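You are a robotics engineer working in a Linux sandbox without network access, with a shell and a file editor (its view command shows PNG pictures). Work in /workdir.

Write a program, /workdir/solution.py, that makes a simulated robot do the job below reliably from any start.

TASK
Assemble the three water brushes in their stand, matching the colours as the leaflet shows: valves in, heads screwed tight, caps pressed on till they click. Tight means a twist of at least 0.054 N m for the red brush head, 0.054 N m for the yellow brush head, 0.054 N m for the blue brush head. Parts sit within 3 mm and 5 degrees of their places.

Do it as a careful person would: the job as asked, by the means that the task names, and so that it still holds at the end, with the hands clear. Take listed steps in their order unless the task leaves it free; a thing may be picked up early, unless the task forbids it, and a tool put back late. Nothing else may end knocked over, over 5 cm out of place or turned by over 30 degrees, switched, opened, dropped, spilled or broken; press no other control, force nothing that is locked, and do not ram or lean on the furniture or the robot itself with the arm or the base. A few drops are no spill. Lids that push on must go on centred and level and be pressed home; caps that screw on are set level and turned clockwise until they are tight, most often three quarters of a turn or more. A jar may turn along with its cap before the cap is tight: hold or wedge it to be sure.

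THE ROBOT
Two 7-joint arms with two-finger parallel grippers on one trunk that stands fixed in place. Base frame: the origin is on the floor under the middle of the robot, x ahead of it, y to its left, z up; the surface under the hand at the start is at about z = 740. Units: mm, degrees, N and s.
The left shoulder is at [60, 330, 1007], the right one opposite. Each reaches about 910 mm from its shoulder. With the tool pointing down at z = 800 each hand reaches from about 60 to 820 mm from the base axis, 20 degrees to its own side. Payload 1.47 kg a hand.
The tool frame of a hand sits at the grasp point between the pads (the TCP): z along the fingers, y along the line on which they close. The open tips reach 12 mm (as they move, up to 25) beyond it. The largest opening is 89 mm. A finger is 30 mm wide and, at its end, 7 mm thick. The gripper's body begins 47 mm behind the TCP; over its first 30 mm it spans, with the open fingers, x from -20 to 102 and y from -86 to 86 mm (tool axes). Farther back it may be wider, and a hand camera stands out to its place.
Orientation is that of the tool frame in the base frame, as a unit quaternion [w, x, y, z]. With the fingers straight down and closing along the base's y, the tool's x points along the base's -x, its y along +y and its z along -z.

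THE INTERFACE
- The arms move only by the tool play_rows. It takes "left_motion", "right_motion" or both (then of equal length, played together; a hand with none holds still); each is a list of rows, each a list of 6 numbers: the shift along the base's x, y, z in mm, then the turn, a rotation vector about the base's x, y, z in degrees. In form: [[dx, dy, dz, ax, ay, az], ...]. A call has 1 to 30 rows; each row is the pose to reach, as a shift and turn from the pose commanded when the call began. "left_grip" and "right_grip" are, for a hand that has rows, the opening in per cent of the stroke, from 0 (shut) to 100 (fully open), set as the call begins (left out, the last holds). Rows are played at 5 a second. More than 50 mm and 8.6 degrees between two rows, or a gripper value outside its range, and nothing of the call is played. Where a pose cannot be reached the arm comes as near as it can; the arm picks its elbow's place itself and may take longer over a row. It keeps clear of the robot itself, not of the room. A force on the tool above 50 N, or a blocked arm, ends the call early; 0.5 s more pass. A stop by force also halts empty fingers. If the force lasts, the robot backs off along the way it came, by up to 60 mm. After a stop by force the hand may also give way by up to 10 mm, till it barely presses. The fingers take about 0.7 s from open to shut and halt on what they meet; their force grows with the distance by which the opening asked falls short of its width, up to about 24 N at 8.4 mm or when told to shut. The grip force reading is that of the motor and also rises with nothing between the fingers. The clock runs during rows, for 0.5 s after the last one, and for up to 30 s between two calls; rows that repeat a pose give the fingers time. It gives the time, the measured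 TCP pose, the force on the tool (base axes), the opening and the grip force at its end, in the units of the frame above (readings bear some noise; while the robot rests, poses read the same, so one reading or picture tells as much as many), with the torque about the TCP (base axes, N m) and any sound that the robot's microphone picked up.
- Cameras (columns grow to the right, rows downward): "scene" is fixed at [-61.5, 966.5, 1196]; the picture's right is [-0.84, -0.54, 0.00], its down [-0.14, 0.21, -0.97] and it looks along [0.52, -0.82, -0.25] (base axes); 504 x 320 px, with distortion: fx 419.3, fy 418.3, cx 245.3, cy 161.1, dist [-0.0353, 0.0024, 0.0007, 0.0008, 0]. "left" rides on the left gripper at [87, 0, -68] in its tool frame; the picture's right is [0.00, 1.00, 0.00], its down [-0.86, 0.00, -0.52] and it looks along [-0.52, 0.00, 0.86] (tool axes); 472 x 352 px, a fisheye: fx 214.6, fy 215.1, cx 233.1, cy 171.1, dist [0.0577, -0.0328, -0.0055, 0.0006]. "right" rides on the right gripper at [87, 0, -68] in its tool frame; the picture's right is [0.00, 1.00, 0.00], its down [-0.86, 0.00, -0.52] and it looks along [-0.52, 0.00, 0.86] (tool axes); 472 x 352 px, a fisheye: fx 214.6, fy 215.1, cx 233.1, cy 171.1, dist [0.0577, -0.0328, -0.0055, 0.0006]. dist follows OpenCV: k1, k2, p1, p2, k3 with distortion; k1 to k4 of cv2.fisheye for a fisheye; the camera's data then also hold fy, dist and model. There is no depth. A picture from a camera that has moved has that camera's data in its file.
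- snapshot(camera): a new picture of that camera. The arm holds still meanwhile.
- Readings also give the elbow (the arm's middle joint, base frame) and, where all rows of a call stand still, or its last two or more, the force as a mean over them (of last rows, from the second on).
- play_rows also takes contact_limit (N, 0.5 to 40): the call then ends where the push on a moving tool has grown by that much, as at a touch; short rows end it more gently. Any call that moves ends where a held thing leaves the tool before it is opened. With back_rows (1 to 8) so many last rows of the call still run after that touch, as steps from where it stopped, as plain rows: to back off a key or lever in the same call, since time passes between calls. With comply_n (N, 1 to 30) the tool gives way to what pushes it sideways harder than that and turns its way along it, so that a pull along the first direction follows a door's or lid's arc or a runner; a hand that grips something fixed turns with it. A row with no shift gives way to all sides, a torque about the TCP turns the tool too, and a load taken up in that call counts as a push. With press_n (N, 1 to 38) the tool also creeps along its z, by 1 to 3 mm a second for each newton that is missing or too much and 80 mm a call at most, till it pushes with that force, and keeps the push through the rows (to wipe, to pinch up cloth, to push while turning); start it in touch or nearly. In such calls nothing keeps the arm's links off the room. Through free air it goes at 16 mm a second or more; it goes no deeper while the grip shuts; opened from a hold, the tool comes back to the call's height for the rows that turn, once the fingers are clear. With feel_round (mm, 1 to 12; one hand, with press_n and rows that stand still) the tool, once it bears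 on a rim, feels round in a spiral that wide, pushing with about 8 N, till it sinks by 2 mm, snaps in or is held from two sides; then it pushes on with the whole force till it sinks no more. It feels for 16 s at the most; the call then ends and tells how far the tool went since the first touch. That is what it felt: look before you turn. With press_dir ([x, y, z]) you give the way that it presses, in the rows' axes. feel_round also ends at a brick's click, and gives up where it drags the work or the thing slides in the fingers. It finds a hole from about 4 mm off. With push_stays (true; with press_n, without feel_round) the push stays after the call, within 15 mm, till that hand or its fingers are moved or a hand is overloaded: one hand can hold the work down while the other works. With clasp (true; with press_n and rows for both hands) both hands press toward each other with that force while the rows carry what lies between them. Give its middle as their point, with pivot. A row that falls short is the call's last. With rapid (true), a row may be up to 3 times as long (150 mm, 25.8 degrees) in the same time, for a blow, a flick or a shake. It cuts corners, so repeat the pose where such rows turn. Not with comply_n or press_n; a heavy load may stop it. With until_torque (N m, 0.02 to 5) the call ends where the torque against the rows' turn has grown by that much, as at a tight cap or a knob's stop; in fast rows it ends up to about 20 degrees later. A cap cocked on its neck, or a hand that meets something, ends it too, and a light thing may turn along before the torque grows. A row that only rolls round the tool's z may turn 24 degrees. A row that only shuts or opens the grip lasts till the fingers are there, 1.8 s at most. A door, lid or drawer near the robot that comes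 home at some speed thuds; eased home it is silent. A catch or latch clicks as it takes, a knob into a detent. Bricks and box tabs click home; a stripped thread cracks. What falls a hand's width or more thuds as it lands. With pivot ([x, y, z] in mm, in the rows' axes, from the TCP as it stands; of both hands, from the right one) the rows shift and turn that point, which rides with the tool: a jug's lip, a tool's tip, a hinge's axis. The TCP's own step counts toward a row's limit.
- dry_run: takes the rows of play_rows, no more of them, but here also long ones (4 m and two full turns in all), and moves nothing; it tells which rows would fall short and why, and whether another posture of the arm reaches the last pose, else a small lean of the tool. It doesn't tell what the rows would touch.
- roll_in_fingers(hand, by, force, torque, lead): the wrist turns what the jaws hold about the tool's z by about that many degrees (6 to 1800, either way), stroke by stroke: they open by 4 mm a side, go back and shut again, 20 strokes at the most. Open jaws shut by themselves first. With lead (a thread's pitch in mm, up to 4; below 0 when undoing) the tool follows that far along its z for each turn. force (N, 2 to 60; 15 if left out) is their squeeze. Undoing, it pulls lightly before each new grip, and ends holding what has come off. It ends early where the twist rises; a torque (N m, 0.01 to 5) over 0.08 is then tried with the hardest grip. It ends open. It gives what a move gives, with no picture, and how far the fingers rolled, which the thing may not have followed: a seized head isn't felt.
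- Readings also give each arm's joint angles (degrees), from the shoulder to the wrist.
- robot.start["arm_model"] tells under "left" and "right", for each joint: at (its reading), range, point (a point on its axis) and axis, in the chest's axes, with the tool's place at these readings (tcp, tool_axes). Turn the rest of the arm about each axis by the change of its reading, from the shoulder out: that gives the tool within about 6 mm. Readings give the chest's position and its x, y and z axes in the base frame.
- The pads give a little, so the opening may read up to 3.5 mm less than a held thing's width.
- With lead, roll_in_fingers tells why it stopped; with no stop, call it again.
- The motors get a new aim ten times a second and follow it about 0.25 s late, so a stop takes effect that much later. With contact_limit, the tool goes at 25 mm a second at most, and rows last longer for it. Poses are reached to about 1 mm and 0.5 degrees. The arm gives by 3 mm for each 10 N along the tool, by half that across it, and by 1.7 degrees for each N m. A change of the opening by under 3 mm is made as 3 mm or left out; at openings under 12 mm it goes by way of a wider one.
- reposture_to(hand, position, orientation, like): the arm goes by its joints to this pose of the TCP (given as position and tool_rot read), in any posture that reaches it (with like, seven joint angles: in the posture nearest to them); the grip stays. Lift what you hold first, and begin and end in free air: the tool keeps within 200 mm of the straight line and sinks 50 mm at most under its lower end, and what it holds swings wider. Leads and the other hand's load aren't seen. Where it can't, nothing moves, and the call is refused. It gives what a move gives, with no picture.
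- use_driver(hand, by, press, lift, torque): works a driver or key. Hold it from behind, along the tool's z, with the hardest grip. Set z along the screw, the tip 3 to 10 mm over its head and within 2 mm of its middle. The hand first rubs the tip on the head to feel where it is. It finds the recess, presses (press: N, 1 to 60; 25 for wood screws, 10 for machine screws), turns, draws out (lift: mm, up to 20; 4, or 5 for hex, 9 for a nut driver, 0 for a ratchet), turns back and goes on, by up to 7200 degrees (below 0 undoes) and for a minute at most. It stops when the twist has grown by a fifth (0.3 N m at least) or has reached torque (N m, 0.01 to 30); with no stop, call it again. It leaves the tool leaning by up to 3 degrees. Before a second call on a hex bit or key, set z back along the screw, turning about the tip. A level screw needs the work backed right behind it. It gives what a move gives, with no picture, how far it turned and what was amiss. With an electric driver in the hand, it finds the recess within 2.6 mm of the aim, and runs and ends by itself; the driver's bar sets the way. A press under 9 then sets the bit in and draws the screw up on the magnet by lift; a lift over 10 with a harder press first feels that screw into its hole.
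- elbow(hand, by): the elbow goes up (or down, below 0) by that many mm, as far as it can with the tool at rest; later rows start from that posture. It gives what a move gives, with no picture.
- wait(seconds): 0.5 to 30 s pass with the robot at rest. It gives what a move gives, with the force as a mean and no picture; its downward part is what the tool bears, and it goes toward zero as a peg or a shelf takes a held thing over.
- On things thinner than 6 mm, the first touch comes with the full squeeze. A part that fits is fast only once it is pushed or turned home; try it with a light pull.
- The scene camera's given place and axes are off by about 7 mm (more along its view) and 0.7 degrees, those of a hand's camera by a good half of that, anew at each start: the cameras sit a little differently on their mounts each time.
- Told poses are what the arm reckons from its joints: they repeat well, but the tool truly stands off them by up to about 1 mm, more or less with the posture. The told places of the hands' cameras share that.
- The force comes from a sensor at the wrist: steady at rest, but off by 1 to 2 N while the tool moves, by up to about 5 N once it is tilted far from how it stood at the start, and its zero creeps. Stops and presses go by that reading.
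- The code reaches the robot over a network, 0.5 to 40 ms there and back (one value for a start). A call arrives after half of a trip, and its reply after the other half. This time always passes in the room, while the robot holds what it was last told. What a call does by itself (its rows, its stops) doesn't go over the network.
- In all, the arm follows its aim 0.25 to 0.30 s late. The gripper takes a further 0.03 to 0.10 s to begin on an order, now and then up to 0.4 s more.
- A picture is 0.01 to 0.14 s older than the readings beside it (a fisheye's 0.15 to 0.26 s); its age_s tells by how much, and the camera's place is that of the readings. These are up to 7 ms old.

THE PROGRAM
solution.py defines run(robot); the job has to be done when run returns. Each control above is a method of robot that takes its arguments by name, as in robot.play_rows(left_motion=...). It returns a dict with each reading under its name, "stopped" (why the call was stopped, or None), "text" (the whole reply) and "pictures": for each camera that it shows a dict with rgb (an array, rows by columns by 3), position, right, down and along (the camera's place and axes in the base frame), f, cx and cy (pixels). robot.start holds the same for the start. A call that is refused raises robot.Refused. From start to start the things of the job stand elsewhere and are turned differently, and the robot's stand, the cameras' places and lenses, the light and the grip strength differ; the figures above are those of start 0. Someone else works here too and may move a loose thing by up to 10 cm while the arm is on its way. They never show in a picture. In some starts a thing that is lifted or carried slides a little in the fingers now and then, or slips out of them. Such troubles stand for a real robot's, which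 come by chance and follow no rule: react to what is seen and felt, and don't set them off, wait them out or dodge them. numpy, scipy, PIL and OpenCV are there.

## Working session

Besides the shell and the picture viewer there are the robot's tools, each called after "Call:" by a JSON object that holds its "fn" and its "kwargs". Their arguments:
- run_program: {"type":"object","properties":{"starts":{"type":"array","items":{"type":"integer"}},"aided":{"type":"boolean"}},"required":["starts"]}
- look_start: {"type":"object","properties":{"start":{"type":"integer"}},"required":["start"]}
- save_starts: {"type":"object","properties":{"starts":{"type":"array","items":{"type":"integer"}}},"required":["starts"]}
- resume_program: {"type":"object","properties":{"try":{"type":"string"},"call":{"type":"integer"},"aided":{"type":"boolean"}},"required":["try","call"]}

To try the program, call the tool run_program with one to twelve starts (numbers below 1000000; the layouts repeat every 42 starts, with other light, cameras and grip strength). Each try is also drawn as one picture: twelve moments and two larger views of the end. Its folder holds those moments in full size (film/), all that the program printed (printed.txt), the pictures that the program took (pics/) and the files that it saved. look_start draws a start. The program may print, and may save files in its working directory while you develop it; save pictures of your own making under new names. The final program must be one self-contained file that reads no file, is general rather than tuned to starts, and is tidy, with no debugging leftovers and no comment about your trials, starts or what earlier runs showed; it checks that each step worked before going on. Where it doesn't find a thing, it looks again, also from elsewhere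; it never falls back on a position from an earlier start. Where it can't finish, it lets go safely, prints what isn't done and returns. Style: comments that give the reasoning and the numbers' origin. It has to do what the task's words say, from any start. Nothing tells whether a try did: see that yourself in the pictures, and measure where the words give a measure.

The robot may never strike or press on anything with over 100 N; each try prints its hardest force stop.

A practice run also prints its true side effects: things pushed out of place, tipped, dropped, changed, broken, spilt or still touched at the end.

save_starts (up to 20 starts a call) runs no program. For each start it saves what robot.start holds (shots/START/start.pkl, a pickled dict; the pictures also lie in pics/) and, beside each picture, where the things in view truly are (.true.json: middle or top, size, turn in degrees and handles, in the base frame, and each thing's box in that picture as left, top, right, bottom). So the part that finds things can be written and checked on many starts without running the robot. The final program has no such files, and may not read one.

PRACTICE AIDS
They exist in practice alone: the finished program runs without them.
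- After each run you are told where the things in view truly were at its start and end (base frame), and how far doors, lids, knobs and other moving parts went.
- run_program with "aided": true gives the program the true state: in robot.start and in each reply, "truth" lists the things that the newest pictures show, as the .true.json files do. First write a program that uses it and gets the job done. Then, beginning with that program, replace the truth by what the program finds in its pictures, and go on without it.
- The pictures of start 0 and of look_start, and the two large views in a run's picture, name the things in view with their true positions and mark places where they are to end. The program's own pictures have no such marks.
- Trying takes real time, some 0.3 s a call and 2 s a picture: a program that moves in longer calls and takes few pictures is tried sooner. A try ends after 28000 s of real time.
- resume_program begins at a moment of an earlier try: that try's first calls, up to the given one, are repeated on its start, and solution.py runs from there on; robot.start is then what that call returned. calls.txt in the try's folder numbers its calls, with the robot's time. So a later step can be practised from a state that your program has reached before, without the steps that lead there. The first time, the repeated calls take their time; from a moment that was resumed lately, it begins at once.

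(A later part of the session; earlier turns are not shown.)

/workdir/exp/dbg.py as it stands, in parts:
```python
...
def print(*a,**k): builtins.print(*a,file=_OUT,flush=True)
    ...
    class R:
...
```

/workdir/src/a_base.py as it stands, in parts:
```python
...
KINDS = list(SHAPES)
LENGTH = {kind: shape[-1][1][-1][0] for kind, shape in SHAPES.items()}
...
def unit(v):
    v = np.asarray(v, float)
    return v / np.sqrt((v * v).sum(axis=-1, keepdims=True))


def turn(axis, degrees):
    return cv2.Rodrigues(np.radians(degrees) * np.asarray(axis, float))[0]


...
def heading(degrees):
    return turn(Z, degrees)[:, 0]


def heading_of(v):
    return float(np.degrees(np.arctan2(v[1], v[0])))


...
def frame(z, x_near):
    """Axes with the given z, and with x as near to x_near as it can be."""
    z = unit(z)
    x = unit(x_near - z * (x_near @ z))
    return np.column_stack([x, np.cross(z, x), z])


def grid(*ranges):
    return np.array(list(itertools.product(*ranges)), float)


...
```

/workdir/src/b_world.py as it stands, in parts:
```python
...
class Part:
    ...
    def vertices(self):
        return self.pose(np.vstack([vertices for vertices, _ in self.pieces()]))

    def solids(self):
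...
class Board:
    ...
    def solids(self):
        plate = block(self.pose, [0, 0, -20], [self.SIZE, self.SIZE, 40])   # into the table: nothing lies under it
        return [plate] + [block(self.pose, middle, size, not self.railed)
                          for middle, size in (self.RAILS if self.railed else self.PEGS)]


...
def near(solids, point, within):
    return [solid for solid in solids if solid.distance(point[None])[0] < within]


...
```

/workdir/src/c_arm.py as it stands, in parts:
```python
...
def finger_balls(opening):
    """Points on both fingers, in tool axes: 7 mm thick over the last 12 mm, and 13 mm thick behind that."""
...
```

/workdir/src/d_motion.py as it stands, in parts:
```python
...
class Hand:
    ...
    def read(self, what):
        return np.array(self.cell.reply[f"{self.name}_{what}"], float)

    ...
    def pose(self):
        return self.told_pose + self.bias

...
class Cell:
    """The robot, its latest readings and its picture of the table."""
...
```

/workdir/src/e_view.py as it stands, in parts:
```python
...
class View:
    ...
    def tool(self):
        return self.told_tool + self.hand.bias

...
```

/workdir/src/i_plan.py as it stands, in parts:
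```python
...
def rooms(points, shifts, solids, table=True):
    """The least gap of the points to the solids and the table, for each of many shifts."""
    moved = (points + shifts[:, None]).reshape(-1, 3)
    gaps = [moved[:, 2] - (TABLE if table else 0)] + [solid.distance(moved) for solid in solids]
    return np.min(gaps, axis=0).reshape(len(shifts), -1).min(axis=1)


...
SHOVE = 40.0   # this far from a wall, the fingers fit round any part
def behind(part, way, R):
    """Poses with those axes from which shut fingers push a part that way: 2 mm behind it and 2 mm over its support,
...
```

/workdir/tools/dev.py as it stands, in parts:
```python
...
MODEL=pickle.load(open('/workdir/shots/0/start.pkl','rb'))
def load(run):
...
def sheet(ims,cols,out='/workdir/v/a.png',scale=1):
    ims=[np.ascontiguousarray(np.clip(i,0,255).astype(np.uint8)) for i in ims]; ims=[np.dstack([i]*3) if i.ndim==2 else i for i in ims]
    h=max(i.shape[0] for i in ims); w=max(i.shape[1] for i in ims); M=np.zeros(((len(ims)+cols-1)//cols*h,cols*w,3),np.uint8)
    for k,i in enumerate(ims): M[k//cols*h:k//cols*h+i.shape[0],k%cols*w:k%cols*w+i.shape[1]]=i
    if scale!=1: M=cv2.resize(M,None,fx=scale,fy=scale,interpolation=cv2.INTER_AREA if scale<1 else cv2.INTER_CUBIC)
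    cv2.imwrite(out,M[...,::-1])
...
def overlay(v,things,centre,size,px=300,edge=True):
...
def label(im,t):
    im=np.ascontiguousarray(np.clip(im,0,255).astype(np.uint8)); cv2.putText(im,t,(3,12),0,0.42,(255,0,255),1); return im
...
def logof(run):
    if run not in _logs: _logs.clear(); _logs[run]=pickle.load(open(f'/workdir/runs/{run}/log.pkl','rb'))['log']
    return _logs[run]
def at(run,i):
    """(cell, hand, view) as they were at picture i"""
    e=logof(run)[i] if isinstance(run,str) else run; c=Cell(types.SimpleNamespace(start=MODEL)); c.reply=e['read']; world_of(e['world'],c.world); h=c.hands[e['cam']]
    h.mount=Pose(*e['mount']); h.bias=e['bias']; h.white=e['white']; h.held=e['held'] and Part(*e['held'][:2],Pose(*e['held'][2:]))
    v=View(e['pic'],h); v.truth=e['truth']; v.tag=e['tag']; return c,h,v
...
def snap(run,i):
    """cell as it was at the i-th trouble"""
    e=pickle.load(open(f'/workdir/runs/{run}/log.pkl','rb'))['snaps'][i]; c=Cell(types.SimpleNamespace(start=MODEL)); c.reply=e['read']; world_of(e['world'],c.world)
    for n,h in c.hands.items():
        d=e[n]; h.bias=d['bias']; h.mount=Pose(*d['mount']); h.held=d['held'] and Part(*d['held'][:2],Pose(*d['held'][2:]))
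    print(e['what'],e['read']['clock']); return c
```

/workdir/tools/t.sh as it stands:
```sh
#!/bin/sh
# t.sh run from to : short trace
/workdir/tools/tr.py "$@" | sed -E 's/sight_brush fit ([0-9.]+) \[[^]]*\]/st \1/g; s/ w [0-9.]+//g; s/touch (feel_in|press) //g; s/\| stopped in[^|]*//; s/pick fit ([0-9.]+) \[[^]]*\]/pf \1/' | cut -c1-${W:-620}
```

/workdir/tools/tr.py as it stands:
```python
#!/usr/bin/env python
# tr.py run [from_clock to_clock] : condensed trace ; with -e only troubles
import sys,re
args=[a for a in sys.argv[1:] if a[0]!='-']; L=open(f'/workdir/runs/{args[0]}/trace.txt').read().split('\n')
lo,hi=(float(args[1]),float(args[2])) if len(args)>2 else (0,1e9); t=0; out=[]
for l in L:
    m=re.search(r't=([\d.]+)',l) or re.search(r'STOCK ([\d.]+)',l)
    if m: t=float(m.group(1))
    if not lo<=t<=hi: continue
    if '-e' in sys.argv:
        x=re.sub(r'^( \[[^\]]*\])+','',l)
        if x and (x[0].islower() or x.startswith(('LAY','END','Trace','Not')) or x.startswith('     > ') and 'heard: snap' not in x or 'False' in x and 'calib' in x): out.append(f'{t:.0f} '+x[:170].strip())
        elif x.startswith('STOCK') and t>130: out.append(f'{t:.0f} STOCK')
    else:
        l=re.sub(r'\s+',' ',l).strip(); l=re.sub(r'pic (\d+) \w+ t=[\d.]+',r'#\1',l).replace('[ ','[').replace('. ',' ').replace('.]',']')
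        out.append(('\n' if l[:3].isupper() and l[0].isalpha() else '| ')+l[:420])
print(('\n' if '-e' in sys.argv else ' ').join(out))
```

```bash
cd /workdir; export OMP_NUM_THREADS=1; cat > exp/u2.py <<'E'
exec(open('tools/dev.py').read())
import json
c=Cell(types.SimpleNamespace(start=MODEL))
for h in c.hands.values(): print(h.arm.range.tolist(), h.arm.points[0]); 
print(h.arm.points-h.arm.points[0], h.arm.axes, h.arm.at, h.arm.tool.p-h.arm.points[0])
for s in range(42):
    T=[]
    for f in glob.glob(f'/workdir/shots/{s}/pics/*.true.json'): T+=json.load(open(f))['things']
    if s==0: print({t['name'] for t in T})
    st=[t for t in T if 'stand' in t['name']]
    if s==0: print(st)
    S=pickle.load(open(f'/workdir/shots/{s}/start.pkl','rb')); c=Cell(types.SimpleNamespace(start=S))
    t=[t for t in st if 'centre' in t][0]
    out=[]
    for k in (-1,0,1):
        p=np.array(t['centre'])+k*56*heading(t['yaw'])
        out.append(round(min(np.linalg.norm((p-h.arm.points[0])[:2]) for h in c.hands.values())))
    far=sorted([(round(min(np.linalg.norm((np.array(t['centre'])-h.arm.points[0])[:2]) for h in c.hands.values())),t['name']) for t in T if 'centre' in t and any(k in t['name'] for k in KINDS)],reverse=True)
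    far=list(dict.fromkeys(far))[:3]
    print(s,t['centre'],t['yaw'],out,'***' if max(out)>695 else '',far)
E
python exp/u2.py
```

```text
[[-175.0, 175.0], [-116.0, 118.0], [-175.0, 175.0], [-3.0, 181.0], [-175.0, 175.0], [-95.0, 178.0], [-175.0, 175.0]] [  59.9  330.  1006.9]
[[-175.0, 175.0], [-116.0, 118.0], [-175.0, 175.0], [-3.0, 181.0], [-175.0, 175.0], [-95.0, 178.0], [-175.0, 175.0]] [  59.9 -330.  1006.9]
[[   0.     0.     0. ]
 [   0.     0.     0. ]
 [  26.  -189.7  221.8]
 [  67.1 -162.6  240.1]
 [ 334.1   50.5  321.2]
 [ 334.1   50.5  321.2]
 [ 387.1  105.   224.3]] [[ 0.    0.    1.  ]
 [-0.99 -0.14  0.  ]
 [ 0.09 -0.65  0.76]
 [-0.62  0.56  0.55]
 [ 0.7   0.72  0.05]
 [-0.72  0.7   0.  ]
 [-0.    0.   -1.  ]] [  97.81  -40.8   -57.72  111.41  -33.57   92.78 -134.18] [387.1 105.1  74.5]
{'water brush parts board', 'flow valve', 'red water brush barrel', 'yellow water brush barrel', 'yellow brush head', 'water brush stand', 'blue brush cap', 'red brush head', 'red brush cap', 'blue brush head', 'blue water brush barrel', 'yellow brush cap'}
[{'name': 'water brush stand', 'centre': [542.0, -48.0, 758.0], 'size': [176.0, 72.0, 36.0], 'yaw': 104.0, 'tilt': 0, 'foot_top_z': [740.0, 776.0], 'box': [239, 186, 279, 219]}, {'name': 'water brush stand', 'centre': [542.0, -48.0, 758.0], 'size': [176.0, 72.0, 36.0], 'yaw': 104.0, 'tilt': 0, 'foot_top_z': [740.0, 776.0], 'box': [273, 117, 361, 177]}, {'name': 'water brush stand', 'centre': [542.0, -48.0, 758.0], 'size': [176.0, 72.0, 36.0], 'yaw': 104.0, 'tilt': 0, 'foot_top_z': [740.0, 776.0], 'box': [111, 155, 188, 204]}]
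0 [542.0, -48.0, 758.0] 104.0 [545, 559, 569]  [(733, 'red brush head'), (718, 'red brush cap'), (698, 'yellow brush cap')]
1 [536.0, 79.0, 758.0] 8.0 [494, 538, 584]  [(705, 'blue brush head'), (684, 'flow valve'), (660, 'yellow brush head')]
2 [587.0, 39.0, 758.0] 16.0 [564, 602, 643]  [(727, 'yellow brush head'), (715, 'red brush cap'), (668, 'flow valve')]
3 [532.0, -1.0, 758.0] 67.0 [529, 575, 567]  [(653, 'flow valve'), (643, 'yellow brush cap'), (604, 'red brush cap')]
4 [553.0, 67.0, 758.0] -54.0 [509, 559, 610]  [(741, 'flow valve'), (704, 'blue brush cap'), (687, 'blue brush head')]
5 [646.0, 93.0, 758.0] -179.0 [684, 632, 581]  [(795, 'flow valve'), (765, 'yellow brush cap'), (690, 'red brush head')]
6 [675.0, 47.0, 758.0] -160.0 [718, 677, 639] *** [(867, 'blue brush cap'), (704, 'red brush cap'), (697, 'blue brush head')]
7 [529.0, -107.0, 758.0] 100.0 [507, 519, 537]  [(703, 'flow valve'), (670, 'blue brush head'), (650, 'flow valve')]
8 [549.0, -52.0, 758.0] -166.0 [617, 563, 509]  [(719, 'yellow brush cap'), (668, 'red brush cap'), (657, 'blue brush head')]
9 [646.0, -3.0, 758.0] 178.0 [720, 671, 624] *** [(794, 'blue brush head'), (733, 'red brush head'), (701, 'flow valve')]
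10 [601.0, 57.0, 758.0] -4.0 [555, 606, 658]  [(733, 'flow valve'), (701, 'red brush head'), (646, 'yellow brush cap')]
11 [556.0, 59.0, 758.0] 83.0 [588, 565, 547]  [(689, 'yellow brush cap'), (676, 'flow valve'), (653, 'red brush head')]
12 [583.0, 13.0, 758.0] 68.0 [581, 612, 605]  [(743, 'flow valve'), (723, 'blue brush head'), (699, 'yellow brush head')]
13 [608.0, -126.0, 758.0] 178.0 [637, 585, 533]  [(669, 'blue brush cap'), (653, 'flow valve'), (635, 'flow valve')]
14 [573.0, 98.0, 758.0] -97.0 [549, 563, 582]  [(740, 'blue brush head'), (628, 'flow valve'), (613, 'red brush head')]
15 [593.0, -45.0, 758.0] 15.0 [550, 604, 659]  [(689, 'flow valve'), (663, 'flow valve'), (627, 'yellow brush head')]
16 [564.0, -37.0, 758.0] -92.0 [594, 583, 555]  [(662, 'flow valve'), (660, 'yellow brush cap'), (606, 'blue brush cap')]
17 [658.0, -12.0, 758.0] -32.0 [633, 677, 707] *** [(769, 'blue brush cap'), (716, 'red brush cap'), (674, 'flow valve')]
18 [574.0, -113.0, 758.0] -16.0 [516, 558, 603]  [(757, 'flow valve'), (749, 'red brush head'), (663, 'red brush cap')]
19 [520.0, -3.0, 758.0] 38.0 [509, 565, 586]  [(711, 'flow valve'), (702, 'red brush cap'), (672, 'yellow brush head')]
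20 [586.0, 51.0, 758.0] -8.0 [543, 596, 649]  [(751, 'yellow brush cap'), (667, 'red brush head'), (666, 'flow valve')]
21 [545.0, 26.0, 758.0] -44.0 [518, 572, 614]  [(724, 'flow valve'), (685, 'yellow brush head'), (666, 'flow valve')]
22 [520.0, -4.0, 758.0] 61.0 [514, 564, 564]  [(705, 'yellow brush head'), (692, 'red brush cap'), (673, 'flow valve')]
23 [554.0, -51.0, 758.0] 0.0 [519, 567, 617]  [(705, 'flow valve'), (687, 'yellow brush cap'), (636, 'red brush head')]
24 [545.0, -72.0, 758.0] 15.0 [495, 549, 604]  [(714, 'yellow brush cap'), (691, 'red brush head'), (642, 'flow valve')]
25 [536.0, -17.0, 758.0] 40.0 [514, 570, 605]  [(651, 'flow valve'), (642, 'flow valve'), (635, 'flow valve')]
26 [555.0, 3.0, 758.0] -133.0 [605, 593, 542]  [(707, 'blue brush head'), (690, 'yellow brush cap'), (627, 'flow valve')]
27 [602.0, 63.0, 758.0] -21.0 [548, 604, 660]  [(739, 'blue brush head'), (717, 'yellow brush head'), (714, 'flow valve')]
28 [524.0, -2.0, 758.0] 111.0 [557, 568, 525]  [(746, 'yellow brush cap'), (683, 'blue brush head'), (592, 'red brush head')]
29 [574.0, 93.0, 758.0] 179.0 [617, 566, 515]  [(690, 'blue brush cap'), (657, 'red brush head'), (646, 'yellow brush cap')]
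30 [530.0, -120.0, 758.0] -9.0 [469, 515, 562]  [(651, 'red brush cap'), (650, 'red brush head'), (606, 'red water brush barrel')]
31 [597.0, -15.0, 758.0] -18.0 [584, 622, 661]  [(685, 'yellow brush head'), (678, 'red brush cap'), (672, 'blue brush head')]
32 [521.0, -27.0, 758.0] -140.0 [597, 552, 496]  [(706, 'flow valve'), (617, 'flow valve'), (604, 'yellow brush cap')]
33 [570.0, -10.0, 758.0] -90.0 [584, 602, 574]  [(674, 'blue brush cap'), (634, 'flow valve'), (621, 'flow valve')]
34 [606.0, 1.0, 758.0] 29.0 [583, 637, 667]  [(678, 'red brush cap'), (670, 'blue brush head'), (634, 'flow valve')]
35 [641.0, -5.0, 758.0] -109.0 [662, 666, 625]  [(715, 'yellow brush cap'), (670, 'flow valve'), (629, 'blue brush cap')]
36 [578.0, -40.0, 758.0] -63.0 [587, 594, 594]  [(712, 'flow valve'), (687, 'blue brush cap'), (660, 'flow valve')]
37 [595.0, 67.0, 758.0] -62.0 [552, 596, 642]  [(675, 'flow valve'), (672, 'flow valve'), (664, 'blue brush cap')]
38 [521.0, 7.0, 758.0] 83.0 [534, 563, 539]  [(682, 'flow valve'), (666, 'yellow brush cap'), (661, 'red brush head')]
39 [640.0, 49.0, 758.0] 12.0 [601, 645, 690]  [(792, 'red brush cap'), (766, 'flow valve'), (725, 'red brush head')]
40 [590.0, 1.0, 758.0] -75.0 [584, 624, 611]  [(708, 'flow valve'), (696, 'flow valve'), (645, 'red brush head')]
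41 [597.0, -23.0, 758.0] -155.0 [674, 619, 563]  [(695, 'flow valve'), (649, 'red brush head'), (610, 'red brush cap')]
```

```bash
cd /workdir; export OMP_NUM_THREADS=1; tools/t.sh 021_start6 700 900; cat > exp/u3.py <<'E'
exec(open('tools/dev.py').read())
L=logof('021_start6')
idx=[i for i,e in enumerate(L) if 805<e['read']['clock']<850 or 780<e['read']['clock']<809]
print(idx,[L[i]['tag'] for i in idx])
sheet([label(L[i]['pic']['rgb'],str(i)) for i in idx[-4:]],2)
for t in L[idx[-1]]['truth']: print(t)
E
python exp/u3.py
```

```text
| [100 0.01] [100 0.01] [100 0.01] [100 0.00] [100 0.01] [100! 0.00] [-80 0.00] [-77 0.01] [-74 0.08] [-71 0.09] [-68 0.10] [-65 0.28]EXAMINE blue cap right t=725.2 [918 -197 750] | snap 18 t=728.3 the right hand finds no place to look from | the right hand finds no place to look from 
EXAMINE blue cap right t=728.3 [918 -197 750] | snap 19 t=732.4 the right hand finds no place to look from | the right hand finds no place to look from 
EXAMINE blue cap right t=732.4 [918 -197 750] | snap 20 t=736.0 the right hand finds no place to look from | the right hand finds no place to look from | #79 | #80 | #81 | #82 | #83 | #84 | #85 | #86 | #87 | #88 | #89 | #90 | #91 | #92 
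STOCK 808.9 stand [676 45 776] boards 2 clutter 18 ['yellow head [654 -132 760]', 'red head [685 -262 758]', 'blue cap [917 -198 750]', 'yellow cap [669 -213 758]', 'red cap [728 -116 759]', 'valve [830 348 753]', 'yellow barrel [712 342 769]', 'valve [274 183 753]'] 
EXAMINE blue cap right t=808.9 [917 -198 750] | #93 | #94 | examined blue cap [916.9 -198.6 750.2] [0.08 -1 -0 ] err [-0.1 0.4 0.2] tilt 90/90 
SHOVE blue cap right t=849.4 None 
SHOVE blue cap left t=849.4 None | snap 21 t=849.4 the fingers can't get at the blue cap | the fingers can't get at the blue cap 
EXAMINE blue cap right t=849.4 [917 -199 750] | snap 22 t=880.9 the right hand finds no place to look from | the right hand finds no place to look from 
EXAMINE blue cap right t=880.9 [917 -199 750] | snap 23 t=884.6 the right hand finds no place to look from | the right hand finds no place to look from | #95 | #96 | #97
[86, 87, 88, 89, 90, 91, 92, 93, 94] ['survey', 'survey', 'survey', 'survey', 'survey', 'survey', 'survey', 'examine', 'examine']
{'name': 'water brush stand', 'centre': [675.0, 47.0, 758.0], 'size': [176.0, 72.0, 36.0], 'yaw': -160.0, 'tilt': 0, 'foot_top_z': [740.0, 776.0]}
{'name': 'red water brush barrel', 'centre': [729.0, 64.0, 799.0], 'size': [20.0, 15.0, 102.0], 'yaw': -159.0, 'tilt': 0, 'foot_top_z': [748.0, 850.0]}
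{'name': 'flow valve', 'centre': [829.0, 347.0, 751.0], 'size': [12.0, 12.0, 22.0], 'yaw': 138.0, 'tilt': 0, 'foot_top_z': [740.0, 762.0]}
{'name': 'yellow water brush barrel', 'centre': [712.0, 341.0, 768.0], 'size': [20.0, 15.0, 102.0], 'yaw': -110.0, 'tilt': 90, 'foot_top_z': [761.0, 776.0]}
{'name': 'blue water brush barrel', 'centre': [624.0, 24.0, 799.0], 'size': [20.0, 15.0, 102.0], 'yaw': -163.0, 'tilt': 0, 'foot_top_z': [748.0, 850.0]}
{'name': 'flow valve', 'centre': [736.0, 191.0, 760.0], 'size': [12.0, 12.0, 22.0], 'yaw': 171.0, 'tilt': 0, 'foot_top_z': [749.0, 771.0]}
{'name': 'red brush head', 'centre': [695.0, -275.0, 758.0], 'size': [20.0, 20.0, 58.0], 'yaw': 39.0, 'tilt': 91, 'foot_top_z': [746.0, 771.0]}
{'name': 'red brush cap', 'centre': [728.0, -118.0, 759.0], 'size': [20.0, 20.0, 49.0], 'yaw': 135.0, 'tilt': 90, 'foot_top_z': [745.0, 772.0]}
{'name': 'yellow brush head', 'centre': [641.0, -145.0, 759.0], 'size': [20.0, 20.0, 60.0], 'yaw': -45.0, 'tilt': 90, 'foot_top_z': [747.0, 770.0]}
{'name': 'yellow brush cap', 'centre': [669.0, -214.0, 759.0], 'size': [20.0, 20.0, 49.0], 'yaw': -41.0, 'tilt': 90, 'foot_top_z': [747.0, 771.0]}
{'name': 'blue brush head', 'centre': [624.0, 24.0, 870.0], 'size': [20.0, 20.0, 63.0], 'yaw': -118.0, 'tilt': 0, 'foot_top_z': [838.0, 901.0]}
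{'name': 'blue brush cap', 'centre': [917.0, -199.0, 750.0], 'size': [20.0, 20.0, 49.0], 'yaw': 4.0, 'tilt': 90, 'foot_top_z': [739.0, 760.0]}
{'name': 'water brush parts board', 'centre': [735.0, -180.0, 748.0], 'size': [200.0, 200.0, 17.0], 'yaw': -90.0, 'tilt': 0, 'foot_top_z': [740.0, 757.0]}
{'name': 'water brush leaflet', 'centre': [981.0, 39.0, 873.0], 'size': [420.0, 193.0, 265.0], 'yaw': -90.0, 'tilt': 0, 'foot_top_z': [740.0, 1005.0]}
{'name': 'red painting shirt', 'centre': [662.0, -487.0, 762.0], 'corners': [[543.0, -507.0, 764.0], [610.0, -579.0, 746.0], [797.0, -510.0, 773.0], [599.0, -370.0, 747.0]], 'top_z': 803.0, 'own_corners': [[642.0, -529.0, 741.0], [676.0, -494.0, 762.0], [595.0, -571.0, 743.0], [736.0, -519.0, 741.0]], 'lies_open': 0.24, 'neck': [584.0, -387.0, 744.0]}
```

View /workdir/v/a.png

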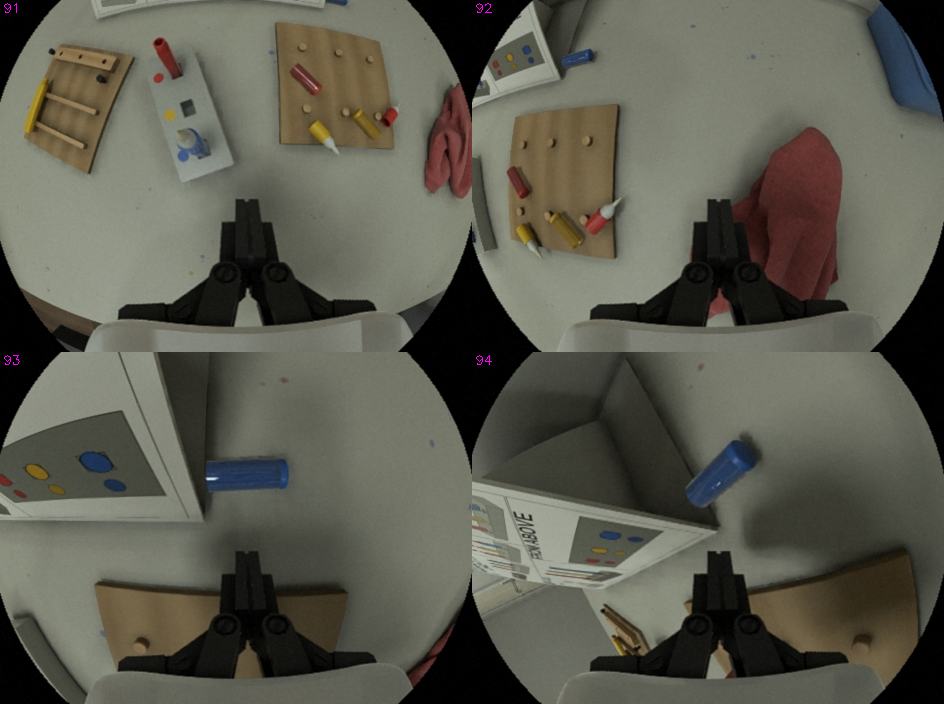

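```bash
cd /workdir; export OMP_NUM_THREADS=1; W=1100 tools/t.sh 021_start12 130 700; cat > exp/u3.py <<'E'
exec(open('tools/dev.py').read())
L=logof('021_start12')
idx=[i for i,e in enumerate(L) if 170<e['read']['clock']<270]
print(idx,[L[i]['tag'] for i in idx])
ims=[]
for i in idx:
    if L[i]['tag']=='put':
        c,h,v=at('021_start12',i); hd=h.held.at(v.tool@h.held.pose)
        ims.append(label(L[i]['pic']['rgb'],str(i))); ims.append(overlay(v,[hd],hd.middle,160,352))
        print([t for t in v.truth if 'yellow' in t['name'] and 'barrel' in t['name']], hd.middle, hd.pose.R[:,0], hd.pose.axis)
sheet(ims[:4],2)
E
python exp/u3.py
```

```text
| #18 | held 0.61 [-0 0.1 -0.2] 0.3 err [-0.5 -0.3 -0.8] tilt 0/1 | st 0.93 | home [584.9 73.3 810 ] | lim 3 at [585.2 73 809.6] short [0.3 -0.3 4.6] F [0.4 -0.3 0.7] | in True 
PRESS barrel blue t=140.9 | #19 | st 0.92 | brush 0.76 [600.5 67.3 850 ] | over left [601.2 67 874.3] [('barrel', [600.0, 67.0, 799.0], 0)] | lim 2 at [601 67 874.2] short [-0.2 0 5 ] F [0.1 0 0.8] | lim 6 at [601.5 66.8 874.3] short [0.3 -0.2 15.1] F [-0.1 0.1 0.6] 
EXAMINE yellow barrel left t=159.2 [606 292 768] | #20 | #21 | examined yellow barrel [605.6 291.5 768.1] [1 -0.01 0 ] err [-0.4 -0.5 0.1] tilt 90/90 
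PICK yellow barrel left t=167.4 pitch 70 side 1 tip [-2.25 70 ] open 29.0 merit 1.23 tilt 20 | #22 | come_down fit 0.82 [554.7 291.8 767.6] | picked 
PUT yellow barrel yellow t=180.3 | #23 | held 0.35 [-0 0.1 -0.6] 1.6 err [-3.1 1 -0.1] tilt 1/3 | st 0.93 | #24 | held 0.30 [-0 -0.2 0 ] 0.2 err [-2.7 0.6 0.1] tilt 0/2 | st 0.96 | home [560.3 22.9 827.7] | lim 3 at [560.7 22.7 855.8] short [0.4 -0.2 33.1] F [0.1 0 1.2] | lim 3 at [559.2 23.6 855.8] short [0.2 0.2 33.1] F [-0.2 -0.1 0.7] | lim 3 at [561.9 22.2 855.9] short [0.3 -0.1 33.2] F [0.1 -0.2 1.2] | lim 3 at [559.7 21.1 855.8] short [-0 -0.5 33.1] F [0.2 0.1 1.2] | lim 3 at [560.8 23.6 855.8] short [0 -0.6 33.1] F [0.2 0 1.1] | lim 3 at [557.9 21.2 855.5] short [-0.1 -0.7 32.8] F [0 0.1 0.5] | lim 3 at [562.4 23.4 855.9] short [-0.1 -0.4 33.2] F [0 0.1 1 ] | lim 3 at [560.9 20.6 855.9] short [-0.3 -0.1 33.2] F [-0.2 0.1 1.1] | lim 3 at [558.8 24.5 854.6] short [-0.5 -0.6 31.9] F [-0.2 -0.3 0.7] | in False | snap 0 t=225.2 the yellow barrel doesn't go in | the yellow barrel doesn't go in 
PUT yellow barrel yellow t=225.2 | #25 | held 0.30 [0 0.1 0.1] 0.1 err [-2.8 0.7 -0.1] tilt 0/2 | st 0.96 | #26 | held 0.33 [-0 -0.1 -0.1] 0.2 err [-2.8 0.7 -0.1] tilt 0/2 | st 0.92 | home [560.1 23.1 827.9] | lim 3 at [559.9 23.1 855.8] short [-0.2 -0 32.9] F [0.2 0 1.3] | lim 3 at [558.2 23.9 853.3] short [-0.6 0.3 30.4] F [0.1 -0.1 0.4] | lim 3 at [561.2 22.8 855.8] short [-0.2 0.2 32.9] F [0 -0.1 1.1] | lim 3 at [559.2 21.5 855.7] short [-0.4 -0.3 32.8] F [0 -0.1 1.1] | lim 3 at [560.6 24.3 855.8] short [-0 -0.1 32.9] F [0.2 -0.1 1.1] | lim 3 at [557.9 22.1 854.1] short [-0 -0.1 31.2] F [-0.2 0.4 0.7] | lim 3 at [562.7 24.1 855.8] short [0.4 0 32.9] F [0 -0.1 1 ] | lim 3 at [560.8 20.7 855.9] short [-0.3 -0.2 33 ] F [0 0 1.4] |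 lim 3 at [558.7 24.5 853.9] short [-0.5 -0.8 31 ] F [-0.1 -0.3 1.1] | in False | snap 1 t=266.4 the yellow barrel doesn't go in | the yellow barrel doesn't go in 
PUT yellow barrel yellow t=266.4 | #27 | held 0.35 [-0 -0.1 0 ] 0.1 err [-2.3 0.4 0.2] tilt 0/2 | st 0.91 | #28 | held 0.37 [-0 -0.2 0 ] 0.2 err [-2.1 0.2 0.7] tilt 0/2 | st 0.95 | home [560.1 22.8 827.9] | lim 3 at [559.7 23.2 854.9] short [-0.4 0.4 32 ] F [-1 0.5 0.8] | lim 3 at [559 23.5 854.3] short [0.2 0.1 31.4] F [0 0.2 0.6] | lim 3 at [561.4 22.1 856.1] short [-0 -0.2 33.2] F [0.2 0.2 1.1] | lim 3 at [559.9 21.5 856.3] short [0.3 -0 33.4] F [0 0.2 0.8] | lim 3 at [561.2 24.3 856.2] short [0.5 0.2 33.3] F [0.2 0 0.8] | lim 3 at [558.2 22.7 853.4] short [0.3 0.8 30.5] F [0.3 0.3 0.5] | lim 3 at [562.3 23.6 856 ] short [-0 -0.2 33.1] F [0 -0.2 1 ] | lim 3 at [560.9 20.6 856.1] short [-0.2 -0 33.2] F [0.1 0.1 0.8] | lim 3 at [559.1 24.1 853.7] short [-0.1 -0.9 30.8] F [-0.3 -0.4 0.6] | in False | snap 2 t=304.2 the yellow barrel doesn't go in | the yellow barrel doesn't go in 
LAY yellow barrel t=304.2 | touch lay_down lim 2 at [391.1 199.5 770.2] short [0 -0.4 8.6] F [0.1 0.2 0 ] | #29 | #30 | #31 | #32 | #33 | #34 | #35 | #36 | #37 | #38 | #39 | #40 | #41 | #42 
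STOCK 391.3 stand [580 15 776] boards 2 clutter 19 ['yellow barrel [421 200 746]', 'blue cap [721 -326 759]', 'blue head [768 -195 750]', 'yellow head [748 -200 750]', 'red head [570 -213 759]', 'yellow cap [543 -147 759]', 'red cap [550 -255 759]', 'valve [705 139 764]', 'red barrel [605 168 769]', 'valve [800 290 745]', 'valve [625 333 752]'] 
EXAMINE yellow barrel left t=391.3 [421 200 746] | #43 | #44 | examined yellow barrel [419.9 199.6 743.7] [-1 0 -0] err [-1.1 0.6 -3.3] tilt 90/90 
PICK yellow barrel right t=429.0 pitch 90 side 1 tip [-2.25 70 ] open 29.0 merit 0.95 tilt 0 | #45 | come_down fit 0.97 [472.8 200.1 745.3] | picked 
PUT yellow barrel yellow t=444.1 | #46 | held 0.47 [-0 0.3 -2.2] 2.9 err [2.7 -1 -2.3] tilt 3/0 | st 0.99 | #47 | held 0.65 [-0 -0.1 -0.2] 0.7 err [2.7 -0.7 -2.4] tilt 1/3 | st 0.90 | home [559.4 23.4 821.9] | lim 3 at [559.2 23.7 846.9] short [-0.2 0.3 30 ] F [1 0.6 1.3] | lim 3 at [558.6 24 847 ] short [0.5 0 30.1] F [0.8 0.5 0.8] | lim 3 at [561.1 22.4 846.7] short [0.4 -0.5 29.8] F [0.4 0.8 1 ] | lim 3 at [558.7 22 847 ] short [-0.1 -0.1 30.1] F [0.6 0.5 0.9] | lim 3 at [559.8 24.7 846.8] short [-0.1 -0 29.9] F [0.5 0.5 1 ] | lim 3 at [557.9 22.1 847.1] short [0.7 -0.4 30.2] F [0.8 0.5 1.1] | lim 3 at [562 24.2 846.8] short [0.4 -0.2 29.9] F [0.6 0.5 1.1] | lim 3 at [560.7 21.3 846.9] short [0.4 0.1 30 ] F [0.6 0.9 0.9] | lim 3 at [558.6 25.6 847.2] short [0.2 -0 30.3] F [0.4 0.6 1 ] | in False | snap 3 t=489.8 the yellow barrel doesn't go in | the yellow barrel doesn't go in 
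PUT yellow barrel yellow t=489.8 | #48 | held 0.57 [-0 -0.3 0.6] 0.4 err [2.7 -1.2 -2.4] tilt 0/3 | st 1.00 | #49 | held 0.64 [-0 0 -0.4] 0.9 err [3.3 -1.3 -2.6] tilt 1/3 | st 0.81 | home [558.7 23.1 822 ] | lim 3 at [558.8 22.9 847 ] short [0.1 -0.2 30 ] F [0.4 0.8 1.6] | lim 3 at [557.8 23.2 847.1] short [0.4 -0.4 30.1] F [0.4 0.7 1.5] | lim 3 at [559.9 22.8 846.9] short [-0.1 0.2 29.9] F [0.8 0.8 1.2] | lim 3 at [558.2 21.9 847.2] short [-0 0.1 30.2] F [0.4 0.8 1.5] | lim 3 at [559.8 24.3 847.1] short [0.5 -0.1 30.1] F [0.8 0.8 1.2] | lim 3 at [556.3 22.5 847.2] short [-0.2 0.3 30.2] F [0.2 0.6 1.5] | lim 3 at [561.2 24.1 847.2] short [0.3 0 30.2] F [0.5 0.6 1.2] | lim 3 at [559.9 21.3 847 ] short [0.2 0.4 30 ] F [0.6 0.4 1.3] | lim 3 at [558.4 25.2 847.3] short [0.6 -0.1 30.3] F [0.7 0.7 1.2] | in False | snap 4 t=527.2 the yellow barrel doesn't go in | the yellow barrel doesn't go in 
PUT yellow barrel yellow t=527.2 | #50 | held 0.58 [-0 -0.2 0.5] 0.3 err [3.4 -1.4 -1.7] tilt 0/4 | st 1.00 | #51 | held 0.70 [-0 -0.3 -0.3] 1.3 err [3.1 -1.4 -2.6] tilt 1/4 | st 0.74 | home [559.1 23.8 822.2] | lim 3 at [559.7 23.7 847.4] short [0.6 -0.1 30.2] F [0.6 0.8 1.1] | lim 3 at [557.6 24.2 847.7] short [-0.2 -0.2 30.5] F [0.5 0.7 1.5] | lim 3 at [560.6 23 847.4] short [0.2 -0.3 30.2] F [0.7 0.4 1.2] | lim 3 at [558.4 22.6 847.4] short [-0.2 0.1 30.2] F [0.2 0.7 1.5] | lim 3 at [559.7 25.2 847.3] short [0.1 0.1 30.1] F [0.6 0.6 1.3] | lim 3 at [557.5 22.7 847.4] short [0.6 -0.2 30.2] F [0.6 0.7 1.4] | lim 3 at [561.7 24.6 847.3] short [0.4 -0.2 30.1] F [0.4 0.8 1.8] | lim 3 at [560.6 21.5 847.3] short [0.6 -0.1 30.1] F [0.4 0.6 1.8] | lim 3 at [558.3 26 847.7] short [0.1 -0 30.5] F [0.4 0.7 1.5] | in False | snap 5 t=564.6 the yellow barrel doesn't go in | the yellow barrel doesn't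 go in 
LAY yellow barrel t=564.6 | touch lay_down lim 2 at [396.5 -160.2 768.2] short [-0.3 -0.1 5.9] F [-0.5 0.3 1.7] | #52 | #53 | #54 | #55 | #56 | #57 | #58 | #59 | #60 | #61 | #62 | #63 | #64 | #65 
STOCK 650.3 stand [579 15 776] boards 2 clutter 18 ['blue cap [721 -326 759]', 'blue head [768 -195 750]', 'yellow head [747 -200 750]', 'yellow barrel [420 -160 747]', 'red head [570 -213 758]', 'red cap [550 -255 759]', 'yellow cap [543 -147 759]', 'valve [705 139 764]', 'valve [800 291 745]', 'red barrel [605 168 769]', 'valve [625 333 753]'] 
EXAMINE yellow barrel right t=650.3 [420 -160 747] | #66 | #67 | examined yellow barrel [419.9 -159.6 746.7] [-1 -0 0] err [-0.1 0.4 -0.3] tilt 90/90 
PICK yellow barrel right t=686.9 pitch 70 side 1 tip [-0 68] open 29.0 merit 0.90 tilt 20 | #68 | come_down fit 0.91 [471.6 -160.2 746.1] | picked
[22, 23, 24, 25, 26, 27] ['pick', 'put', 'put', 'put', 'put', 'put']
[{'name': 'yellow water brush barrel', 'centre': [524.0, -7.0, 864.0], 'size': [20.0, 15.0, 102.0], 'yaw': -112.0, 'tilt': 3, 'foot_top_z': [812.0, 915.0]}] [521.01  -5.98 864.45] [0.38 0.93 0.  ] [ 0. -0.  1.]
[{'name': 'yellow water brush barrel', 'centre': [581.0, 15.0, 839.0], 'size': [20.0, 15.0, 102.0], 'yaw': -112.0, 'tilt': 2, 'foot_top_z': [788.0, 890.0]}] [578.13  15.7  839.11] [0.38 0.93 0.  ] [ 0. -0.  1.]
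[{'name': 'yellow water brush barrel', 'centre': [554.0, 72.0, 866.0], 'size': [20.0, 15.0, 102.0], 'yaw': -112.0, 'tilt': 2, 'foot_top_z': [814.0, 917.0]}] [551.25  72.7  865.86] [ 0.37  0.93 -0.  ] [0. 0. 1.]
[{'name': 'yellow water brush barrel', 'centre': [581.0, 15.0, 839.0], 'size': [20.0, 15.0, 102.0], 'yaw': -112.0, 'tilt': 2, 'foot_top_z': [788.0, 890.0]}] [578.18  15.74 839.04] [ 0.37  0.93 -0.  ] [0. 0. 1.]
[{'name': 'yellow water brush barrel', 'centre': [523.0, -7.0, 866.0], 'size': [20.0, 15.0, 102.0], 'yaw': -112.0, 'tilt': 2, 'foot_top_z': [815.0, 917.0]}] [520.53  -6.51 866.2 ] [ 0.37  0.93 -0.  ] [-0.  0.  1.]
```

View /workdir/v/a.png

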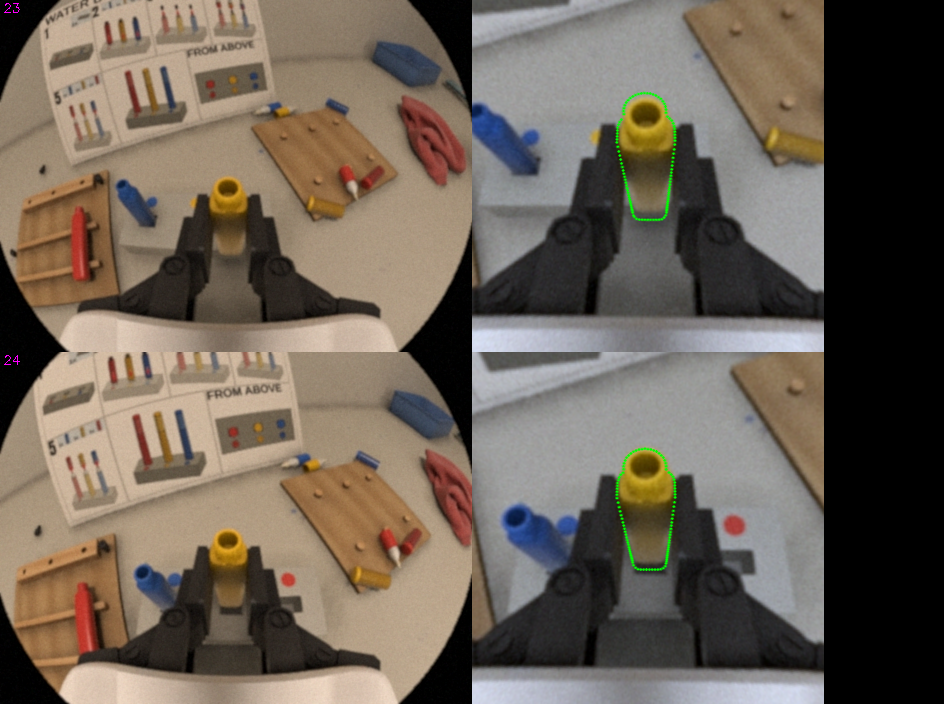

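```bash
cd /workdir; export OMP_NUM_THREADS=1; W=400 tools/t.sh 021_start12 860 1130 | grep -v '^PRESS\|^PUT'; W=400 tools/t.sh 021_start12 1320 1410; cat > exp/u3.py <<'E'
exec(open('tools/dev.py').read())
L=logof('021_start12')
idx=[i for i,e in enumerate(L) if 1330<e['read']['clock']<1390]
print(idx,[L[i]['tag'] for i in idx])
ims=[]
for i in idx:
    if L[i]['tag']=='examine':
        c,h,v=at('021_start12',i+1 if L[i+1]['tag']=='examine' else i); ps=[p for p in c.world.loose if p.kind=='head' and p.colour!='red']
        c,h,v=at('021_start12',i)
        ims.append(overlay(v,ps+c.world.boards,ps[0].middle,200,400))
sheet(ims[:4],2)
E
python exp/u3.py
```

```text
EXAMINE valve left t=876.3 [705 139 764] | #84 | #85 | snap 6 t=885.0 the valve isn't where it seemed to be | the valve isn't where it seemed to be | #86 | #87 | #88 | #89 | #90 | #91 
STOCK 911.0 stand [580 15 776] boards 2 clutter 18 ['blue cap [722 -326 759]', 'yellow head [748 -200 750]', 'red head [570 -213 758]', 'red cap [550 -255 759]', 'yellow cap [543 -147 759]', 'blue head [768 -195 751]', 'valve [799 291 746]', 'valve [294 -573 746]'] 
EXAMINE valve right t=911.0 [294 -573 746] | #92 | #93 | snap 7 t=933.9 the valve isn't where it seemed to be | the valve isn't where it seemed to be | #94 | #95 | #96 | #97 | #98 | #99 | #100 | #101 | #102 | #103 | #104 | #105 | #106 | #107 
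STOCK 998.5 stand [579 15 776] boards 2 clutter 18 ['blue head [768 -195 750]', 'blue cap [721 -326 758]', 'yellow head [748 -201 750]', 'yellow cap [542 -147 759]', 'red cap [550 -255 759]', 'red head [570 -213 758]', 'valve [800 291 745]', 'valve [650 152 756]'] 
EXAMINE valve left t=998.5 [650 152 756] | #108 | #109 | examined valve [649.9 152.7 755.4] [0.96 -0.27 -0 ] err [-0 0.3 0.4] tilt 90/90 
PICK valve left t=1027.3 pitch 90 side 1 tip [-3 26] open 20.4 merit 0.98 tilt 0 | #110 | come_down fit 0.93 [637.5 155.8 755.2] | picked 
EXAMINE valve left t=1087.9 [800 291 745] | #114 | #115 | examined valve [799.5 290 745.1] [-0.97 0.25 -0 ] err [-0.6 -0.5 -0.9] tilt 90/90 
PICK valve left t=1106.9 pitch 80 side -1 tip [-0.75 3 ] open 20.4 merit 0.97 tilt 10 | #116 | come_down fit 0.97 [812 287.3 745.1] | picked 
LAY valve t=1124.0 | touch lay_down lim 2 at [426.5 199.9 768.2] short [0.3 -0.1 4.9] F [0.1 -0.2 0.7]
| [100 0.01] [100 0.00] [100 0.00] [100 0.01] [100 0.01] [100! -0.01] [-81 0.00] [-78 0.00] [-75 0.07] [-72 0.08] [-69 0.09] [-66 0.09] [-63 0.20]EXAMINE blue head right t=1348.0 [768 -195 750] | #129 | #130 | examined blue head [768.2 -195.7 749 ] [-0.05 1 -0 ] err [0.3 0.5 -0 ] tilt 90/90 
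SHOVE blue head right t=1358.0 None 
SHOVE blue head left t=1365.6 None | snap 8 t=1365.6 the fingers can't get at the blue head | the fingers can't get at the blue head 
EXAMINE yellow head right t=1365.6 [747 -201 749] | #131 | #132 | examined yellow head [747 -200.8 749.1] [0.18 -0.98 -0 ] err [0 -0.3 0.1] tilt 90/90 
SHOVE yellow head right t=1378.6 None 
SHOVE yellow head left t=1386.9 None | snap 9 t=1386.9 the fingers can't get at the yellow head | the fingers can't get at the yellow head 
EXAMINE yellow head right t=1386.9 [747 -201 749] | #133 | #134 | examined yellow head [747.2 -201 749.7] [0.18 -0.98 -0 ] err [0.2 -0.5 0.7] tilt 90/90 
SHOVE yellow head right t=1397.6 None 
SHOVE yellow head left t=1404.8 None | snap 10 t=1404.8 the fingers can't get at the yellow head | the fingers can't get at the yellow head | #135
[129, 130, 131, 132] ['examine', 'examine', 'examine', 'examine']
```

View /workdir/v/a.png

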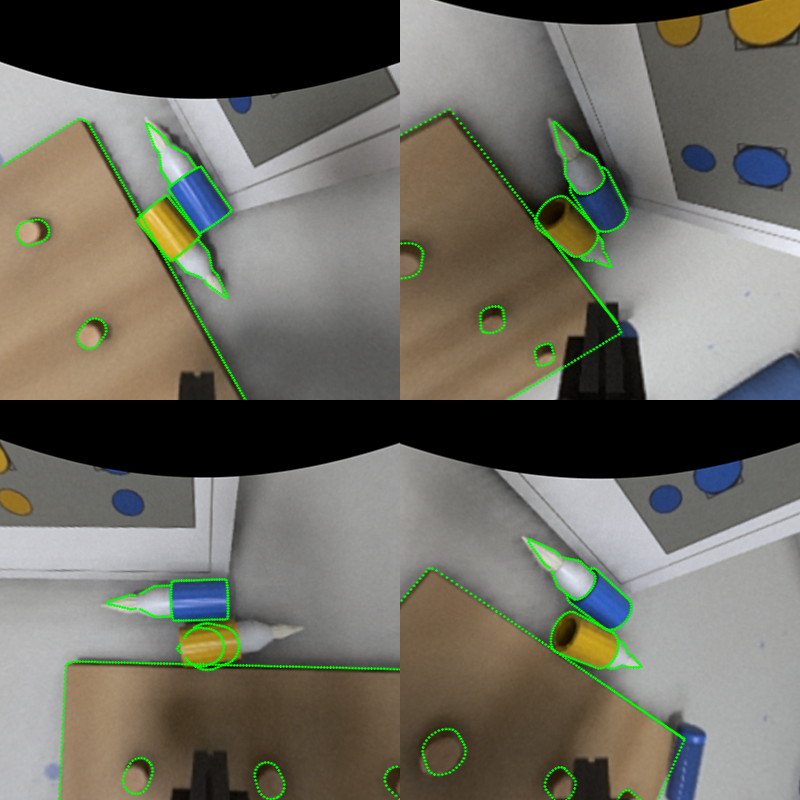

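```bash
cd /workdir; export OMP_NUM_THREADS=1; cat > exp/u4.py <<'E'
exec(open('tools/dev.py').read())
c=snap('021_start12',9); w=c.world; hand=c.hands['right']
print(w.leaflet.p,w.leaflet.R[:,0],[(b.pose.p,heading_of(b.pose.R[:,0])) for b in w.boards])
for part in [p for p in w.loose if p.kind=='head']:
    print(part,part.middle,part.pose.axis)
    body=part.vertices(); solids=near(w.solids(skip=[part]),part.middle,260); close=near(solids,part.middle,LENGTH[part.kind]+2*SHOVE)
    for yaw in (60,80,90,100,120,260,270,280,300):
        way=heading(yaw); path=np.outer(np.linspace(0,SHOVE,8),way)
        r=rooms(body+3*Z,path,close)
        o=[]
        for lean,y in grid((0,22),(0,90)):
            out=(part.middle-hand.arm.points[0])*[1,1,0]
            R=turn(np.cross(unit(out),Z),lean)@frame(-Z,heading(yaw+y))
            for first,aside in behind(part,way,R):
                o.append(round(rooms(first(finger_balls(0)[::3,:3]),np.vstack([path,10*Z,20*Z]),close).min(),1))
        print(yaw,r.round(1),o)
E
python exp/u4.py
```

```text
the fingers can't get at the yellow head 1386.9
[779.57   0.63 743.54] [ 0. -1. -0.] [(array([634.49, 229.75, 749.  ]), -0.3040456273084843), (array([ 634.98, -229.61,  749.  ]), -179.90369121224398)]
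blue head [ 767.92 -195.6   748.82] [-0.06  1.   -0.  ]
60 [  0.3   1.6  -1.   -3.6  -6.1  -8.5 -11.  -13.6] [np.float64(-8.2), np.float64(-7.7), np.float64(-8.2), np.float64(-7.7), np.float64(-9.1), np.float64(-7.9)]
80 [ 0.3  1.8  1.8  1.4  0.5 -0.4 -1.3 -2.2] [np.float64(-6.1), np.float64(-7.5), np.float64(-7.7), np.float64(-7.0), np.float64(-7.9), np.float64(-5.6)]
90 [0.3 1.3 1.8 1.8 1.8 1.8 1.8 1.8] [np.float64(-3.0), np.float64(-5.1), np.float64(-7.7), np.float64(-7.2), np.float64(-5.3), np.float64(-5.9)]
100 [0.3 0.4 0.4 0.4 0.5 1.8 1.8 1.8] [np.float64(0.2), np.float64(-4.2), np.float64(-7.7), np.float64(-9.3), np.float64(-1.3), np.float64(-9.5)]
120 [ 0.3 -1.6 -3.5 -5.4 -2.7  1.8  1.8  1.8] [np.float64(-7.1), np.float64(-9.6), np.float64(-5.1), np.float64(-15.0), np.float64(-6.6), np.float64(-16.0)]
260 [ 0.3  0.6 -1.4 -3.3 -4.4 -3.2 -5.  -7.3] [np.float64(-4.1), np.float64(-7.9), np.float64(-13.4), np.float64(-1.1), np.float64(-2.9), np.float64(-13.3)]
270 [ 0.3  1.6  0.6 -0.5 -0.6 -0.9 -0.3 -1.3] [np.float64(0.8), np.float64(-0.2), np.float64(-7.3), np.float64(0.8), np.float64(0.8), np.float64(-6.3)]
280 [0.3 1.8 1.8 1.8 1.8 1.3 1.8 1.8] [np.float64(0.8), np.float64(-1.2), np.float64(-4.9), np.float64(-4.1), np.float64(0.8), np.float64(-6.8)]
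300 [ 0.3  1.8  0.4 -2.2 -4.7 -4.5 -7.  -4.8] [np.float64(-1.6), np.float64(-0.1), np.float64(-2.0), np.float64(-5.5), np.float64(-1.5), np.float64(-6.6)]
yellow head [ 746.99 -200.81  749.08] [ 0.18 -0.98 -0.  ]
60 [ 0.5 -2.1 -6.2 -9.1 -9.3 -6.5 -7.5 -7.7] [np.float64(-7.9), np.float64(-7.9), np.float64(-7.9), np.float64(-7.9), np.float64(-7.0), np.float64(-6.9)]
80 [ 0.5 -1.3 -2.6 -3.9 -5.2 -5.4 -5.6 -6.7] [np.float64(-2.2), np.float64(-7.3), np.float64(-7.9), np.float64(-0.8), np.float64(0.0), np.float64(1.5)]
90 [ 0.5 -0.3 -0.7 -1.  -1.3 -0.7 -0.9 -0. ] [np.float64(1.1), np.float64(-0.0), np.float64(-7.9), np.float64(-3.8), np.float64(0.4), np.float64(1.3)]
100 [ 0.5  0.2 -0.8 -1.8 -1.9 -2.2 -3.2 -4. ] [np.float64(1.1), np.float64(-3.2), np.float64(-7.9), np.float64(-2.3), np.float64(1.1), np.float64(-1.6)]
120 [ 0.5 -1.7 -3.  -4.  -5.6 -6.6 -6.9 -6.9] [np.float64(1.1), np.float64(-2.1), np.float64(-7.9), np.float64(-7.5), np.float64(1.1), np.float64(-6.5)]
260 [ 0.5  0.2 -0.8 -1.8 -1.9 -2.3 -3.3 -4. ] [np.float64(-5.7), np.float64(-8.0), np.float64(-8.0), np.float64(-7.2), np.float64(-6.2), np.float64(-9.3)]
270 [0.5 0.5 0.5 0.5 0.5 0.5 0.5 0.5] [np.float64(-3.8), np.float64(-6.8), np.float64(-7.9), np.float64(-7.9), np.float64(-1.7), np.float64(-9.1)]
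280 [0.5 1.3 1.9 1.3 0.6 2.1 2.1 2.1] [np.float64(-1.9), np.float64(-7.6), np.float64(-7.7), np.float64(-7.9), np.float64(-2.2), np.float64(-7.8)]
300 [ 0.5  0.7 -1.9 -4.4 -3.2  1.9  2.1  2.1] [np.float64(-7.9), np.float64(-7.9), np.float64(-7.9), np.float64(-7.9), np.float64(-7.0), np.float64(-7.0)]
```

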